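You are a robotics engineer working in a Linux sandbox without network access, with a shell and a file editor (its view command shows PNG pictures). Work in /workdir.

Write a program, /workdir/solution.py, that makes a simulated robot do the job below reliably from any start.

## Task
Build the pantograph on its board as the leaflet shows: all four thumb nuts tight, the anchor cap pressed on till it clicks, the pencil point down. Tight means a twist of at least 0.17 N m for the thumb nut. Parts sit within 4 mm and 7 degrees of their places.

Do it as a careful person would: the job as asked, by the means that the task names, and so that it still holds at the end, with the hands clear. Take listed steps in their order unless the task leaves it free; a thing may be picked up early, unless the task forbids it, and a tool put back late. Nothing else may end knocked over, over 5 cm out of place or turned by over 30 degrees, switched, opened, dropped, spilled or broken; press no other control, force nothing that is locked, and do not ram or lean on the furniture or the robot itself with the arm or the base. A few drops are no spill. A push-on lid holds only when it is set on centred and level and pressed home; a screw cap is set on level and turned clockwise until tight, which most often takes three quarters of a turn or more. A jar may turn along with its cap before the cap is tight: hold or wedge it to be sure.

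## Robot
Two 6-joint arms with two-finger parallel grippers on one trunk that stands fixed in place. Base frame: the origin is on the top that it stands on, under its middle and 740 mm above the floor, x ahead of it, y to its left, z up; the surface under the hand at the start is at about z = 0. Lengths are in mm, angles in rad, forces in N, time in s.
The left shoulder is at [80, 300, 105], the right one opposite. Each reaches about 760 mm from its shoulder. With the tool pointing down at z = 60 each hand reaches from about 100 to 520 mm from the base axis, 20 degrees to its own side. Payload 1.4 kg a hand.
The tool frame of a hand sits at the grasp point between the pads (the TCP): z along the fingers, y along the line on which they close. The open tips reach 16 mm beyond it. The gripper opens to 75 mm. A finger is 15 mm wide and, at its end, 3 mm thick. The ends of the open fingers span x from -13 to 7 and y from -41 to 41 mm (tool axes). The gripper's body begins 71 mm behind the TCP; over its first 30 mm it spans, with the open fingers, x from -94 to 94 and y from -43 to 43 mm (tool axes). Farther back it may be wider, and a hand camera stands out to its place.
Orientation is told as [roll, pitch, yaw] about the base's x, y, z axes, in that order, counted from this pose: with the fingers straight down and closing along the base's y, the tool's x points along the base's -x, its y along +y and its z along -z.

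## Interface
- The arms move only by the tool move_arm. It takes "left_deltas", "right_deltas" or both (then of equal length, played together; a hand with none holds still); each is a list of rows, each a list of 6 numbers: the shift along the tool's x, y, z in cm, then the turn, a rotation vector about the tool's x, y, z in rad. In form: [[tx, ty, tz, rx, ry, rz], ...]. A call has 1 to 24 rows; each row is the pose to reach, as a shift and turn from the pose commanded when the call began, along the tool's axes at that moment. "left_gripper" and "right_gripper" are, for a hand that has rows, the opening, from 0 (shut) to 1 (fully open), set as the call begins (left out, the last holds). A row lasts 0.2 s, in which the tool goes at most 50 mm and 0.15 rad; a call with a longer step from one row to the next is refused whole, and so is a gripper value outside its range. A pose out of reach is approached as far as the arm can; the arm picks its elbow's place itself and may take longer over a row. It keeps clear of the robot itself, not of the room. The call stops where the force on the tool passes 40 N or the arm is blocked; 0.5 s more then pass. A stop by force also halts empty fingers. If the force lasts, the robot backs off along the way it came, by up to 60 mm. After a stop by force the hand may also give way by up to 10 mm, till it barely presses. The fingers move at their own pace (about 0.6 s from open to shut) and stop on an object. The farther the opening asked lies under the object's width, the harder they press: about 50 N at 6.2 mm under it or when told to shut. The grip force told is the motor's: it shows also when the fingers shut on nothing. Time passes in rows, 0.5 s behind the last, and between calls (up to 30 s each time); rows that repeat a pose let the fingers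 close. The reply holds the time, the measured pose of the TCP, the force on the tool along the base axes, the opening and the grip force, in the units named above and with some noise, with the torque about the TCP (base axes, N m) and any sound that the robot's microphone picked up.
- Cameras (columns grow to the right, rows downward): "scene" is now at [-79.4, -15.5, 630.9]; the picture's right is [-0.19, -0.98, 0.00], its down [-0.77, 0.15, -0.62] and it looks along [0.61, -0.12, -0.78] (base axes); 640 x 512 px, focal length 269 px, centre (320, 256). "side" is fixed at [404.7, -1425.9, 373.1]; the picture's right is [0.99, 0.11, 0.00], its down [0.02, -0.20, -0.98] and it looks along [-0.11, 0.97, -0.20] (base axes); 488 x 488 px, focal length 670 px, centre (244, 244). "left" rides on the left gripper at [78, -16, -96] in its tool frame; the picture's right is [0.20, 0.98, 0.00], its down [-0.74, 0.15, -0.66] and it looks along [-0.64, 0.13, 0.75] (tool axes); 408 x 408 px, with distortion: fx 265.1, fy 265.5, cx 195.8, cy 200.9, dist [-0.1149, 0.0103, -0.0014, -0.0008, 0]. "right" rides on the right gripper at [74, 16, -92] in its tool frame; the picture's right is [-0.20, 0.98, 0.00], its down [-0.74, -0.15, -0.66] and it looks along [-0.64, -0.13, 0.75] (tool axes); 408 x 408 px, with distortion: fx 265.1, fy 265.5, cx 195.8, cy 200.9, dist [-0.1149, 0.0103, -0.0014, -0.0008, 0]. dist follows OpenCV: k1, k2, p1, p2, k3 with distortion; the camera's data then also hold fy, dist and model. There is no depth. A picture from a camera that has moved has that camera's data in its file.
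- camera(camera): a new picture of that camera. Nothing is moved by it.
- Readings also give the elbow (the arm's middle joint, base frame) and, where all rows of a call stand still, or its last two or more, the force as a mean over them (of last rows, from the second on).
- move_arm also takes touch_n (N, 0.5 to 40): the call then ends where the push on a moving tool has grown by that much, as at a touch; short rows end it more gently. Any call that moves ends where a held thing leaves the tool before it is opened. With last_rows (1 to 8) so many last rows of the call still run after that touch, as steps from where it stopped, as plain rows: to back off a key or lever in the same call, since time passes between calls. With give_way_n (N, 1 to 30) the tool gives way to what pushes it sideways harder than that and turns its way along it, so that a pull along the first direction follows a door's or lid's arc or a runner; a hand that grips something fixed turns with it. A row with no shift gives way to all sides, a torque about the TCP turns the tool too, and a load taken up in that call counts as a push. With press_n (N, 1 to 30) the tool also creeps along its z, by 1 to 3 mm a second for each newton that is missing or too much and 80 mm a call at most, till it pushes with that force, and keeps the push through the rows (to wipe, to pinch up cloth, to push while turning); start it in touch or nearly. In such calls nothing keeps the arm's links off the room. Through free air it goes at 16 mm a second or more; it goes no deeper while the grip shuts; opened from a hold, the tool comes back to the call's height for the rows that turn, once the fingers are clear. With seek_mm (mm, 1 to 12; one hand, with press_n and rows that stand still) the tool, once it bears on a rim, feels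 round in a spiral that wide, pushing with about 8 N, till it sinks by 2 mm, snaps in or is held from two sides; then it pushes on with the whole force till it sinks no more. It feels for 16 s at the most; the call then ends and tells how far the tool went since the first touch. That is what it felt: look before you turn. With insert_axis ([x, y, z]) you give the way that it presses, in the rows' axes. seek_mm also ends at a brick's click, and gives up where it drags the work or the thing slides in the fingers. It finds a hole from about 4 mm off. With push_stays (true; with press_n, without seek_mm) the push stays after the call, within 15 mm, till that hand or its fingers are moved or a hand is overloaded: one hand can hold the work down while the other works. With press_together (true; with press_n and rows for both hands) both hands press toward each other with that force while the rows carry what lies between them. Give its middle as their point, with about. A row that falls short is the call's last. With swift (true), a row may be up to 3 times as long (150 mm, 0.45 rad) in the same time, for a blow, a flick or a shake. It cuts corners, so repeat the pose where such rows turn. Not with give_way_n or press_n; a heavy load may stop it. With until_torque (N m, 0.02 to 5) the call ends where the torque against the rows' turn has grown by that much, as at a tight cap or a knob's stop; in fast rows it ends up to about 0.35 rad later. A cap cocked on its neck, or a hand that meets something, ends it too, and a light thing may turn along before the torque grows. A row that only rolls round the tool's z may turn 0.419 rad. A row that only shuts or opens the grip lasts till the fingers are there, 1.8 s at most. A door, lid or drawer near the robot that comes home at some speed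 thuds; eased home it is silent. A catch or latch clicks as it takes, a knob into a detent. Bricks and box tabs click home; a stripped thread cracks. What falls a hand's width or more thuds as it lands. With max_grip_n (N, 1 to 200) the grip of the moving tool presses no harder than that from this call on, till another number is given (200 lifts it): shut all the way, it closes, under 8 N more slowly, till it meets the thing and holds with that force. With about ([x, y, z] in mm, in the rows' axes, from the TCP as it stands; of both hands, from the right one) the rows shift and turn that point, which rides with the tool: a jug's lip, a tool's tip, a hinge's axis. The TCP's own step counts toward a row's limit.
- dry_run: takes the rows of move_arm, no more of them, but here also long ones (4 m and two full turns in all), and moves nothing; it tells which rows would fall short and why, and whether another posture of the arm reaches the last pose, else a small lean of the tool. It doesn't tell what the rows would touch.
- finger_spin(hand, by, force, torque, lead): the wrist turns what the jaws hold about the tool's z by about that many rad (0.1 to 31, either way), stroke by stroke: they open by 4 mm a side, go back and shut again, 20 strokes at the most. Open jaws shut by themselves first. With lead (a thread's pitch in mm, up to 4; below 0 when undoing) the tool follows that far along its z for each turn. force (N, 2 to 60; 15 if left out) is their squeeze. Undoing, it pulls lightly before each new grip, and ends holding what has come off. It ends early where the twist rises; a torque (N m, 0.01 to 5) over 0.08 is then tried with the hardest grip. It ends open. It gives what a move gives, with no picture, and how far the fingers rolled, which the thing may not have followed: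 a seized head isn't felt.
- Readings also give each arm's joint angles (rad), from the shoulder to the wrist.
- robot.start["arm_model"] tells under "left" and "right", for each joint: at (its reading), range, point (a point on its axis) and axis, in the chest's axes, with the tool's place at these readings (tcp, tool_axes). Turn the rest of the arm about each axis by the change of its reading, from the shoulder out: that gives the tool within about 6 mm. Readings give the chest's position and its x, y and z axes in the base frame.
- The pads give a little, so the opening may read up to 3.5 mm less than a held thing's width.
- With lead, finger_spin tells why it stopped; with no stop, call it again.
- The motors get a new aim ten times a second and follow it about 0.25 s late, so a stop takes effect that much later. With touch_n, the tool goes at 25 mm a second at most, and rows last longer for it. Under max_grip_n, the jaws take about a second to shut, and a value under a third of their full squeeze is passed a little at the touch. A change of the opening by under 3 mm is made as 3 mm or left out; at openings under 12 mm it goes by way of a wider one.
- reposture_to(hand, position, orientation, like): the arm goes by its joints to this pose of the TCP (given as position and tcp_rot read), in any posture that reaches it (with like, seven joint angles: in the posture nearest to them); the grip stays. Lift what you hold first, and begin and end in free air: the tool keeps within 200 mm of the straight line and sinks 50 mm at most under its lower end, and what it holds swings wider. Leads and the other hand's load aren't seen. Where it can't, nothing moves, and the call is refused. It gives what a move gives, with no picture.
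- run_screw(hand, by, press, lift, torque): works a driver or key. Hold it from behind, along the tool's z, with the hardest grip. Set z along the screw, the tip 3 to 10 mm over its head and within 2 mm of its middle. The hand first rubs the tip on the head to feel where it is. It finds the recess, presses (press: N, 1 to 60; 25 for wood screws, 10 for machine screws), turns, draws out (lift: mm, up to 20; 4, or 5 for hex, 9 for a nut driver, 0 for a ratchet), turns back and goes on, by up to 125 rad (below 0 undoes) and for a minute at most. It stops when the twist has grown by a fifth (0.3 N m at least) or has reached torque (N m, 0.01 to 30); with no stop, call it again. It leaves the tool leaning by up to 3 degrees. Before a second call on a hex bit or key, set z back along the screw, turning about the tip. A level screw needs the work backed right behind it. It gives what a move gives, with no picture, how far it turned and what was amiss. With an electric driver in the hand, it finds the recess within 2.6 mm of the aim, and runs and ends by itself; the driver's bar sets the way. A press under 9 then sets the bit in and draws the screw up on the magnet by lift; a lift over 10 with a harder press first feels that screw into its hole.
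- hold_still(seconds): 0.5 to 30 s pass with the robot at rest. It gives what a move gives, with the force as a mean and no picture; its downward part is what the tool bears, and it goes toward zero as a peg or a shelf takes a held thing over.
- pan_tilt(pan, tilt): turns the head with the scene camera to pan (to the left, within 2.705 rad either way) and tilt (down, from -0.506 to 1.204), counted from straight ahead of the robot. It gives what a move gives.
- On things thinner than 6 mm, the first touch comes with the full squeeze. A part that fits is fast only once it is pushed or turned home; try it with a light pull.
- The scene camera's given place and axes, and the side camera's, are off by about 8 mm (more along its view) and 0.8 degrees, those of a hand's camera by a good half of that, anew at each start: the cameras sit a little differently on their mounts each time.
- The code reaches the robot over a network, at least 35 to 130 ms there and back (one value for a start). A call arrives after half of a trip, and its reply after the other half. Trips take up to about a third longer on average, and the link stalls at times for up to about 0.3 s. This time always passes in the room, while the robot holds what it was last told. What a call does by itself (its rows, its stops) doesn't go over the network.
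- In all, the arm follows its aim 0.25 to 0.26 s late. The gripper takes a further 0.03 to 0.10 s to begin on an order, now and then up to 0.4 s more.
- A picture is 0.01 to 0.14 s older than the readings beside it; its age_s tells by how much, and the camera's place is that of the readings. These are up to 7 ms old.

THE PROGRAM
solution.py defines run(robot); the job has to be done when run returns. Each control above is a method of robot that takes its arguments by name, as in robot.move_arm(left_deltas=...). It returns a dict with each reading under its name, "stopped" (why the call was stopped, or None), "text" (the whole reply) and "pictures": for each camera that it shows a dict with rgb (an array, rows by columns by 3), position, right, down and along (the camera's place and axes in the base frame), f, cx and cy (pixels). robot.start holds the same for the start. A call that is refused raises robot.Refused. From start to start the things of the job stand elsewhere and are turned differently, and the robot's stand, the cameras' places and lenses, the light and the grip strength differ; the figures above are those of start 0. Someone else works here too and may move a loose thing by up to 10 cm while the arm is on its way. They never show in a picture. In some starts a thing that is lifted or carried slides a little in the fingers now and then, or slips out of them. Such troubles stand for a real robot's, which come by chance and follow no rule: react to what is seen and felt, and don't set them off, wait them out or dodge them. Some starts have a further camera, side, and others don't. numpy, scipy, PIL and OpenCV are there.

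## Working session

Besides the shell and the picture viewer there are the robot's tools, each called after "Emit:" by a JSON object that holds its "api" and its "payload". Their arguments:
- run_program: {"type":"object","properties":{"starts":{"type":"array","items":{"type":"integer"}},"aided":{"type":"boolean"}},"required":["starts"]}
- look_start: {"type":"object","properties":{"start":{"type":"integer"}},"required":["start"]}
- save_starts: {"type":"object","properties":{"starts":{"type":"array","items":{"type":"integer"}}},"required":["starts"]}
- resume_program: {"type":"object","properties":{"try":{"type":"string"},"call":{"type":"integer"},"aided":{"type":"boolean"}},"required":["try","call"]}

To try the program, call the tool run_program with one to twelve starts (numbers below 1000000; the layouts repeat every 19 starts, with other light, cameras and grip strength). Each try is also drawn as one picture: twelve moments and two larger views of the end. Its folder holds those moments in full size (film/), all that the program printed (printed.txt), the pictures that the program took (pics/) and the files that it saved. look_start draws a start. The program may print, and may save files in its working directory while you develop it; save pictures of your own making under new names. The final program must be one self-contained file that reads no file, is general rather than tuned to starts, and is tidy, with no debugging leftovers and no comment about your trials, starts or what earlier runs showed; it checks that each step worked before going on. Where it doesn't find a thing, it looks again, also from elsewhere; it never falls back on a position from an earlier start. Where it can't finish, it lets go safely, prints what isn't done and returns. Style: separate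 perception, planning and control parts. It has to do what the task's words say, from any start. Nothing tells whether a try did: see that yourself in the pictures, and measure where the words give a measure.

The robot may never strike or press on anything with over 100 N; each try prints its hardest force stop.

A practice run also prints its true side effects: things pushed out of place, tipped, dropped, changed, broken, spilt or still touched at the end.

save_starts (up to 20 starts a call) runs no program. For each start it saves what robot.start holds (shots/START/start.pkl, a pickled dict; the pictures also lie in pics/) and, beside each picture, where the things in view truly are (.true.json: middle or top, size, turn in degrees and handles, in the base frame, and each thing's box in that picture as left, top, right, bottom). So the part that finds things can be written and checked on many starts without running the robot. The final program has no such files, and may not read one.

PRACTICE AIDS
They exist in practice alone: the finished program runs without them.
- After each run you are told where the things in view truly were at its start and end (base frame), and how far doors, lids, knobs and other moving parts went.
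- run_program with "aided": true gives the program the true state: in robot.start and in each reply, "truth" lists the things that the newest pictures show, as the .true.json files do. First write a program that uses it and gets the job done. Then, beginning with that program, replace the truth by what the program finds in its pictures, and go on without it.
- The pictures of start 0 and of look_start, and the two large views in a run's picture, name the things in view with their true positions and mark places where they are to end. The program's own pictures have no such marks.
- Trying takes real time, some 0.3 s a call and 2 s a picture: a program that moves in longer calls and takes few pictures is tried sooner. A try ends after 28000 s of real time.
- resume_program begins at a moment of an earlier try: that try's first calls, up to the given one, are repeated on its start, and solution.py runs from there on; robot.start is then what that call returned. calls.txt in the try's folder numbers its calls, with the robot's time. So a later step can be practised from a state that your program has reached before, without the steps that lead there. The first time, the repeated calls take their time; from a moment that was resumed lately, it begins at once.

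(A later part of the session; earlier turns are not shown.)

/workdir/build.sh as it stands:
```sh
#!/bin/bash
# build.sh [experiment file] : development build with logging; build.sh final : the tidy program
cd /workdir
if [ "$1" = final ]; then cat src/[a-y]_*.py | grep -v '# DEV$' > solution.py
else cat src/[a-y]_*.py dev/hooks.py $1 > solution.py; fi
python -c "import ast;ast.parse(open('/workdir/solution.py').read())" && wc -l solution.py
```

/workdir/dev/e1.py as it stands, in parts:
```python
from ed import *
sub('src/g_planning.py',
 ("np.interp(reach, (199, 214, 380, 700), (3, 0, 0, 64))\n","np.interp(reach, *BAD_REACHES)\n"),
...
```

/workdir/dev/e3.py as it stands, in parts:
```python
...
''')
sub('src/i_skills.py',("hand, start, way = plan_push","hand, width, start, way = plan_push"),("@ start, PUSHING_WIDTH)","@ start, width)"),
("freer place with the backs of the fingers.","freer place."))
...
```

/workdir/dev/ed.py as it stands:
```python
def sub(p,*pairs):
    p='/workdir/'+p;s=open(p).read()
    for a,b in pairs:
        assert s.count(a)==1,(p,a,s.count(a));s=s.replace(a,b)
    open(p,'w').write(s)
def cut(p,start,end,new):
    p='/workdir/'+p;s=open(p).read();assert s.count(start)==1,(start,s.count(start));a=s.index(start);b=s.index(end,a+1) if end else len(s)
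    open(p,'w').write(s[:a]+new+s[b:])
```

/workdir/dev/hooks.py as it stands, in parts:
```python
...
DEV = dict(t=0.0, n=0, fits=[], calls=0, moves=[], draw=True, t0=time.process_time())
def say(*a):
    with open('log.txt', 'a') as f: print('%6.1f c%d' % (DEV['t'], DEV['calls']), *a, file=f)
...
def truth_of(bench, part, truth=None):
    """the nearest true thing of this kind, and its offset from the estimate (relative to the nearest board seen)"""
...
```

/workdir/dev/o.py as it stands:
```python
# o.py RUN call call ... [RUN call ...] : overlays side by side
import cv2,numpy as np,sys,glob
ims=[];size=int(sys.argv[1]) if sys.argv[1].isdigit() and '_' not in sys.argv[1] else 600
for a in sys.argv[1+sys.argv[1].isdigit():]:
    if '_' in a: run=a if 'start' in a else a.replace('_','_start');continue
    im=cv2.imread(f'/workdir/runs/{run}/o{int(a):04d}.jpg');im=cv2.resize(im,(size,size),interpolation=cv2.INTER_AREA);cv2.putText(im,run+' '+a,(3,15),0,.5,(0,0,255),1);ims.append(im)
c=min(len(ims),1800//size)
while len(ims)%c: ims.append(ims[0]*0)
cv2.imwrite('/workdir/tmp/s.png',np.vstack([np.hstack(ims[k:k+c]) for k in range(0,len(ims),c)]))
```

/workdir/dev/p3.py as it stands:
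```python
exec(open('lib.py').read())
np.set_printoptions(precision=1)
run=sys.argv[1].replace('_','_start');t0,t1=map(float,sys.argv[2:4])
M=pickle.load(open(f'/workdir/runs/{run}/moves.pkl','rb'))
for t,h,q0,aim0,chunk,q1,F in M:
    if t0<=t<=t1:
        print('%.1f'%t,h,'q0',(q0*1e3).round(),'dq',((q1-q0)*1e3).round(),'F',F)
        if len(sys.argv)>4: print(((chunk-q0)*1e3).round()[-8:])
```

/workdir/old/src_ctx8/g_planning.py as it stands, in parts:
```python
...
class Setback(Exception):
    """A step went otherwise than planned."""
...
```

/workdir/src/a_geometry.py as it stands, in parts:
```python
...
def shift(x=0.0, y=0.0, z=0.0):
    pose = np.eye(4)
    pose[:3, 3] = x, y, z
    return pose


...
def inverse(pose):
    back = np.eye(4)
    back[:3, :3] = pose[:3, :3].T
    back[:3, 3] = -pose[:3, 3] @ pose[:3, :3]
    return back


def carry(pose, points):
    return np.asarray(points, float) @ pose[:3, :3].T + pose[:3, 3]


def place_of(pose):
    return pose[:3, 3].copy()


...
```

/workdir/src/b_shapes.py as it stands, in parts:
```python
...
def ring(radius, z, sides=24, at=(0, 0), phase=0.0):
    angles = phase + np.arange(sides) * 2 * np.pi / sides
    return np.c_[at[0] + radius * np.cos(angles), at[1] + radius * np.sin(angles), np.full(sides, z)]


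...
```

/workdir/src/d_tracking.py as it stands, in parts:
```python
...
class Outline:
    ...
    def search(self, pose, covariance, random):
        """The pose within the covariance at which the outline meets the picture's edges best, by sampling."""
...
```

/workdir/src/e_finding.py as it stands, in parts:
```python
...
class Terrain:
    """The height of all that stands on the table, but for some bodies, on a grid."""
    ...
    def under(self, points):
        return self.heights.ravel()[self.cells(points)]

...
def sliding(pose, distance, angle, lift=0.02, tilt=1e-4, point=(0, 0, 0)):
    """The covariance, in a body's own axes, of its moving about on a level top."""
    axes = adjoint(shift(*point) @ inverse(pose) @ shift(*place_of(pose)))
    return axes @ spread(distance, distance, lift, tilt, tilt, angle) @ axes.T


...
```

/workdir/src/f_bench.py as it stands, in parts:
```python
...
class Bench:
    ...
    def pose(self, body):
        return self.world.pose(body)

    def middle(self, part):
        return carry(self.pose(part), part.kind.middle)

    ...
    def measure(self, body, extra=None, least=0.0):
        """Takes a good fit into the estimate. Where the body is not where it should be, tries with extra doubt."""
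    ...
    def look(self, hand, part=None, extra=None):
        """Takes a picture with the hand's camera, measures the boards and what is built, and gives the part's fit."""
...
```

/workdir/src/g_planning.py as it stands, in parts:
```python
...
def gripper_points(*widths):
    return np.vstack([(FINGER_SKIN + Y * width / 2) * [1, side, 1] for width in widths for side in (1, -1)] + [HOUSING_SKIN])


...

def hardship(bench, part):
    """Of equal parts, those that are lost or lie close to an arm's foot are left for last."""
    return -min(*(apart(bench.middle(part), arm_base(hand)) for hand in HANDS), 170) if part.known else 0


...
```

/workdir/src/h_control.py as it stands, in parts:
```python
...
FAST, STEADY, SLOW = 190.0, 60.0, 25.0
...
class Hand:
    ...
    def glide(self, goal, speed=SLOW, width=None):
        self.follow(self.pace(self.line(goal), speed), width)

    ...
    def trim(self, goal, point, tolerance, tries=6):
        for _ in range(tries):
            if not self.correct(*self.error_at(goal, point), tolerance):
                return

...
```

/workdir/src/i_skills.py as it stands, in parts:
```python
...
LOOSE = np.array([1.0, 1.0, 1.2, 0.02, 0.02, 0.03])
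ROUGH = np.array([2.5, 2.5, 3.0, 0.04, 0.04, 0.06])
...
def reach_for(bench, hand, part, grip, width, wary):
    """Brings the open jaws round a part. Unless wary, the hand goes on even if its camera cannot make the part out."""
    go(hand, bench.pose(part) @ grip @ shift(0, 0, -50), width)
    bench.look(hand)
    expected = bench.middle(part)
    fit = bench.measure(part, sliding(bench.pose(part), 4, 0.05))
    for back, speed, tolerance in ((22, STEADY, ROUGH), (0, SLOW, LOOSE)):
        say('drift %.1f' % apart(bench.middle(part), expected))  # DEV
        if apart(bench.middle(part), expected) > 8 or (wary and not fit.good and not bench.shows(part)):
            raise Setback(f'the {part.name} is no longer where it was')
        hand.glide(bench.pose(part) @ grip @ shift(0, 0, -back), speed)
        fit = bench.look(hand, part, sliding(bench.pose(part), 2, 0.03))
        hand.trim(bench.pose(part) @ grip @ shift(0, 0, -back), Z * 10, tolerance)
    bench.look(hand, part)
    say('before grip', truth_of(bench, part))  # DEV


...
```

```bash
cd /workdir/dev; python p3.py 045_256 1950 1967 v | cut -c1-220; awk '{c=substr($2,2)+0; if (c>=975 && c<=986 || c>=1032 && c<=1075) print}' ../runs/045_start256/log.txt | grep "PLAN\|PUSH\|ADOPT\|gripped\|before" | tr -s ' ' | cut -c1-250; python o.py 408 045_start256 992 999 1024
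```

```text
1951.2 right q0 [   54.    99.   456.  -610.  -325. -1591.] dq [  1.   0.  -1.   7. -14.  -0.] F [-1.2 -0.4  0.4 -0.1  0.  -0. ]
[[  0.   0.   0.   0.   0.   0.]
 [  0.   0.   0.  28. -57.   0.]
 [  0.   0.   0.   0.   0.   0.]]
1953.4 right q0 [   55.    99.   455.  -603.  -339. -1591.] dq [-23.   4.  29. -52.  27.  31.] F [-0.6  1.3 10.7  0.  -0.2  0.1]
[[ -12.   21.   28.  -44.   19.   21.]
 [ -17.   25.   38.  -59.   21.   25.]
 [ -23.   29.   48.  -75.   23.   29.]
 [ -28.   34.   58.  -90.   25.   33.]
 [ -34.   39.   67. -106.   28.   37.]
 [ -38.   43.   75. -111.   28.   39.]
 [ -38.   43.   75. -111.   28.   39.]
 [ -33.   27.   60.  -94.   13.   25.]]
1955.0 right q0 [   31.   103.   484.  -655.  -312. -1560.] dq [0. 0. 0. 0. 0. 0.] F [-1.4  1.3 10.6  0.1 -0.2  0.1]
[[-11.  30.  35. -53. -26. -21.]
 [-14.  39.  46. -59. -28. -22.]
 [-14.  39.  46. -59. -28. -22.]
 [ -9.  23.  31. -42. -13.  -8.]]
1956.4 right q0 [   31.   103.   484.  -655.  -312. -1560.] dq [0. 0. 0. 0. 0. 0.] F [-1.1  1.2 11.3  0.1 -0.1  0. ]
[[-11.  30.  35. -53. -26. -21.]
 [-14.  39.  46. -59. -28. -22.]
 [-14.  39.  46. -59. -28. -22.]
 [ -9.  23.  31. -42. -13.  -8.]]
1957.8 right q0 [   31.   103.   484.  -655.  -312. -1560.] dq [-1. -2.  2. -2.  1.  0.] F [ 0.3  1.4 10.6  0.1 -0.1  0. ]
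[[-11.  30.  35. -53. -26. -21.]
 [-14.  39.  46. -59. -28. -22.]
 [-14.  39.  46. -59. -28. -22.]
 [ -9.  23.  31. -42. -13.  -8.]]
1959.2 right q0 [   31.   101.   486.  -657.  -311. -1560.] dq [0. 0. 0. 0. 0. 0.] F [-0.8  1.9 10.9  0.1 -0.1  0. ]
[[-11.  31.  33. -51. -27. -21.]
 [-14.  40.  44. -57. -29. -22.]
 [-14.  40.  44. -57. -29. -22.]
 [ -9.  24.  29. -40. -14.  -8.]]
1960.5 right q0 [   31.   101.   486.  -657.  -311. -1560.] dq [ 0.  0.  0. -0.  0.  0.] F [-0.6  2.3 10.4  0.1 -0.1  0.1]
[[-11.  31.  33. -51. -27. -21.]
 [-14.  40.  44. -57. -29. -22.]
 [-14.  40.  44. -57. -29. -22.]
 [ -9.  24.  29. -40. -14.  -8.]]
1961.9 right q0 [   31.   101.   486.  -657.  -311. -1560.] dq [-0.  0. -0. -0.  0.  0.] F [-0.4  1.3 10.6  0.1 -0.1  0. ]
[[-11.  31.  33. -51. -27. -21.]
 [-14.  40.  44. -57. -29. -22.]
 [-14.  40.  44. -57. -29. -22.]
 [ -9.  24.  29. -40. -14.  -8.]]
1963.5 right q0 [   30.   101.   486.  -657.  -311. -1559.] dq [  1.  -0.   2. -57.  -2.  -7.] F [ 1.3  2.   6.9 -0.   0.1  0. ]
[[ -8.  24.  29. -40. -14.  -9.]
 [ -8.  24.  29. -40. -14.  -9.]]
1964.5 right q0 [   31.   101.   488.  -715.  -313. -1567.] dq [0. 0. 0. 0. 0. 0.] F [0.  1.8 7.1 0.  0.1 0.1]
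[[ -9.  24.  28.  18. -12.  -1.]
 [ -9.  24.  28.  18. -12.  -1.]]
1966.3 right q0 [   31.   101.   488.  -715.  -313. -1567.] dq [ 0. -3. -2. -0.  2.  3.] F [ 0.   0.5 -0.9  0.   0.   0. ]
[[ -9.  24.  28.  18. -12.  -1.]
 [ -9.  24.  28.  18. -12.  -1.]]
1937.1 c984 ADOPTED thumb nut true-est [0.3 0.8] low 0.0/0.0 tilt 0/0
1937.1 c984 PLAN thumb nut cost 8.0 take 4.1 direct 8.0 right final grip [-3.71 0. 20.23] lean -18 q [ 0.03 0.12 0.51 -0.69 -0.32 -1.57] [ 1.14 0.71 -0.52 -0.5 0.21 0.71]
2024.9 c1033 ADOPTED thumb nut true-est [-0.8 0.1] low 0.0/0.0 tilt 0/0
2024.9 c1033 PLAN thumb nut cost 7.3 take 3.4 direct 7.3 right final grip [-3.71 0. 20.23] lean -18 q [-0.1 0.06 0.59 -0.67 0.3 1.7 ] [ 1.14 0.71 -0.51 -0.5 0.21 0.71]
2035.1 c1041 before grip true-est [-0.9 1.2] low 0.0/-0.0 tilt 0/0
2037.5 c1043 gripped 22.4 50.5
```

View /workdir/tmp/s.png

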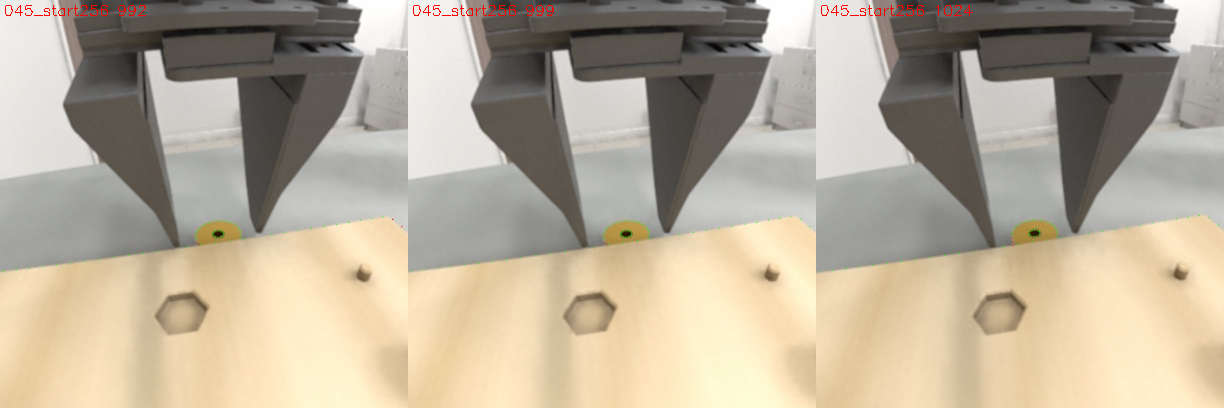

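```bash
cd /workdir/dev; cat > w5.py <<'E'
import glob,re,numpy as np
rows=[]
for f in sorted(glob.glob('/workdir/runs/04[1-7]_*/log.txt')):
    name=None
    for l in open(f):
        m=re.search(r'PLAN (.*?) cost',l)
        if m: name=m[1]
        m=re.search(r'c(\d+) in hand \[(.*)\]',l)
        if m: rows.append((f[14:26],m[1],name,np.array(m[2].split(),float)))
A=np.array([r[3] for r in rows]);print(len(A));np.set_printoptions(precision=1,suppress=True,linewidth=200)
print(np.percentile(A,[0,1,5,50,95,99,100],axis=0))
for r in rows:
    if np.abs(r[3][:3]).max()>2.5: print(*r)
E
python w5.py
```

```text
408
[[ -1.6  -1.3  -1.9 -15.9 -14.7 -22.4]
 [ -1.   -1.1  -1.2 -11.  -10.5 -11. ]
 [ -0.8  -0.8  -0.9  -8.9  -7.   -7.3]
 [  0.   -0.    0.1  -0.1   0.9  -0. ]
 [  0.8   0.7   1.    8.3   8.8   6.5]
 [  1.1   1.    1.8  13.6  11.9  11.4]
 [  1.9   1.2   6.8  15.8  22.   18.8]]
041_start76/ 843 thumb nut [ 1.9 -0.5  6.8  5.4  9.8 -0.8]
041_start86/ 1014 thumb nut [ -1.6  -1.1   3.2  -5.6 -10.5   5. ]
```

```bash
cd /workdir/dev; cat > /tmp/e5.py <<'E'
from ed import *
sub('src/g_planning.py',
('''def hardship(bench, part):''','''def leeway(bench, part, tool, width):
    """A small shift that keeps the fingers off what stands close by a part, while they go down round it."""
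    points, shifts = carry(tool, gripper_points(width)), ring(5, 0, 8)
    hits = (Terrain(bench.world, [part]).under(points + shifts[:, None]) > points[:, 2] + 3).sum(1)
    return shift(*-hits @ shifts / (2 * max(hits.sum(), 1)))


def hardship(bench, part):'''))
sub('src/i_skills.py',
('''    expected = bench.middle(part)
    fit = bench.measure(part, sliding(bench.pose(part), 4, 0.05))
    for back, speed, tolerance in ((22, STEADY, ROUGH), (0, SLOW, LOOSE)):
''','''    expected, aside = bench.middle(part), leeway(bench, part, bench.pose(part) @ grip, width)
    fit = bench.measure(part, sliding(bench.pose(part), 4, 0.05))
    for back, speed, tolerance in ((22, STEADY, ROUGH), (0, SLOW, LOOSE)):
'''),
('''        hand.glide(bench.pose(part) @ grip @ shift(0, 0, -back), speed)
        fit = bench.look(hand, part, sliding(bench.pose(part), 2, 0.03))
        hand.trim(bench.pose(part) @ grip @ shift(0, 0, -back), Z * 10, tolerance)
    bench.look(hand, part)
    say('before grip', truth_of(bench, part))  # DEV
''','''        hand.glide(aside @ bench.pose(part) @ grip @ shift(0, 0, -back), speed)
        fit = bench.look(hand, part, sliding(bench.pose(part), 2, 0.03))
        hand.trim((aside if back else np.eye(4)) @ bench.pose(part) @ grip @ shift(0, 0, -back), Z * 10, tolerance)
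    bench.look(hand, part)
    say('before grip', truth_of(bench, part), 'aside', place_of(aside), 'left', place_of(inverse(hand.tool) @ bench.pose(part) @ grip))  # DEV
    if place_of(inverse(hand.tool) @ bench.pose(part) @ grip)[2] > 4.5:
        raise Setback(f'the fingers do not get down round the {part.name}')
'''))
E
PYTHONPATH=/workdir/dev python /tmp/e5.py; ./lg 045_246 170 215 'found' 200 | head -70
```

```text
 177.2 c87 look 87 r: board 105 q0.89 d0.6/2; black_pivot 30 q0.87 d0.5/45
 177.2 c87 grip check [ 0.11 0.04 -0.07 0.52 -1.21 40.87] true-est [0.8 0. ] low 56.0/55.6 tilt 0/1
 180.0 c89 look 89 r: board 89 q0.87 d0.6/1
 180.0 c89 offset [-0.56 0.37 14.7 -1.32 -3.35 -0.61] true-est [ 0.5 -0.4] low 27.0/25.8 tilt 0/0
 180.0 c89 line up [ 0.3 1.38 0. 6.59 -10.73 0.8 ]
 181.5 c90 line up [ -0.32 0.54 0. 3.53 -10.42 0.73]
 182.8 c92 look 92 r: board 88 q0.87 d0.2/1
 182.8 c92 offset [-0.26 -0.85 15.2 -6.14 -7.14 -1.54] true-est [0.1 0.5] low 26.0/26.2 tilt 1/1
 182.8 c92 line up [ 0.01 0.24 0. 1.3 -12.35 1.77]
 185.4 c93 sunk 1.5
 185.4 c94 look 94 r: board 86 q0.87 d0.6/1
 185.4 c94 offset [ 0.44 0.29 6.33 11.88 -11.06 -1.46] true-est [ 0.2 -0. ] low 18.0/17.3 tilt 1/1
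 187.0 c95 sunk 3.5
 187.0 c96 look 96 r: board 86 q0.88 d0.5/0
 187.0 c96 offset [ 0.77 0.06 5.88 11.55 -11.15 -0.84] true-est [0.4 0.6] low 18.0/16.8 tilt 1/1
 187.0 c96 NOT IN black pivot
 190.3 c98 look 98 r: board 98 q0.90 d1.5/6; black_pivot 29 q0.60 d0.5/45; black_pivot 29 q0.60 d0.5/45; black_pivot 30 q0.65 d1.3/23
 190.3 c98 grip check [-0.12 0.07 -0.22 0.31 3.96 43.14] true-est [0. 2.] low 45.0/45.1 tilt 1/1
 193.2 c100 look 100 r: board 88 q0.92 d0.8/1
 193.2 c100 offset [-1.4 0.88 10.38 12.86 -5.92 0.97] true-est [-1. 1.4] low 22.0/21.4 tilt 1/1
 193.2 c100 line up [ -0.63 1.65 3.12 10.57 -13.53 -0.93]
 194.7 c101 line up [ 0.11 1.01 3.56 5.86 -16.63 0.65]
 196.0 c103 look 103 r: board 88 q0.95 d1.0/2
 196.0 c103 offset [ 0.12 0.09 12.62 5.5 -12.44 -0.01] true-est [-1.2 1. ] low 24.0/23.6 tilt 0/1
 196.0 c103 line up [ 0.54 0.53 0.88 4.66 -18.92 0.16]
 197.5 c105 look 105 r: board 91 q0.92 d1.1/2
 197.5 c105 offset [ 3.22 -0.86 13.24 6.88 0.38 1.49] true-est [-0.8 1.6] low 25.0/24.3 tilt 1/0
 197.5 c105 line up [ 2.83 -1.74 0.26 13.26 -9.29 -1.38]
 199.1 c106 line up [ 0.75 -0.43 0.2 13.54 -6.43 2.3 ]
 200.3 c108 look 108 r: board 90 q0.90 d1.6/2
 200.3 c108 offset [-1.19 -0.49 13.19 6.18 4.29 -1.53] true-est [-0.4 1.1] low 25.0/24.2 tilt 1/0
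 200.3 c108 line up [-0.82 0.75 0.31 14.44 -5.49 1.63]
 201.9 c110 look 110 r: board 89 q0.95 d0.4/1
 201.9 c110 offset [-0.22 -0.87 13.22 3.74 -2.29 -1.13] true-est [-0.8 1.3] low 24.0/24.3 tilt 0/0
 201.9 c110 line up [ -0.16 -0.06 0.28 9.12 -10.07 1.25]
 204.2 c111 sunk 1.5
 204.2 c112 look 112 r: board 87 q0.90 d0.5/1
 204.2 c112 offset [-0.8 0.44 6.1 21.76 -2.53 -1.31] true-est [-0.8 1.6] low 18.0/17.0 tilt 1/1
 205.8 c113 sunk 3.5
 205.8 c114 look 114 r: board 87 q0.88 d0.4/0
 205.8 c114 offset [-0.65 0.27 6.32 22.11 1.12 0.54] true-est [-0.7 1.4] low 18.0/17.2 tilt 1/1
 205.8 c114 NOT IN black pivot
 209.0 c116 look 116 r: board 97 q0.94 d0.5/1; black_pivot 32 q0.85 d0.5/91
 209.0 c116 grip check [ 0.11 -0.24 0.06 -4.55 2.4 -86.23] true-est [-0.6 0.8] low 47.0/47.1 tilt 1/1
 214.3 c118 look 118 r: board 84 q0.76 d1.1/2
 214.3 c118 offset [ 1.25 -0.44 9.42 9.87 -3.69 -3.81] true-est [-1.2 2.1] low 21.0/20.4 tilt 1/1
```

```bash
cd /workdir && wc -l src/* && cat build.sh
```

```text
      0 src/__pycache__
    167 src/a_geometry.py
    224 src/b_shapes.py
    179 src/c_world.py
    258 src/d_tracking.py
    305 src/e_finding.py
    241 src/f_bench.py
    345 src/g_planning.py
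    262 src/h_control.py
    449 src/i_skills.py
    199 src/j_job.py
   2629 totalwc: src/__pycache__: Is a directory
```

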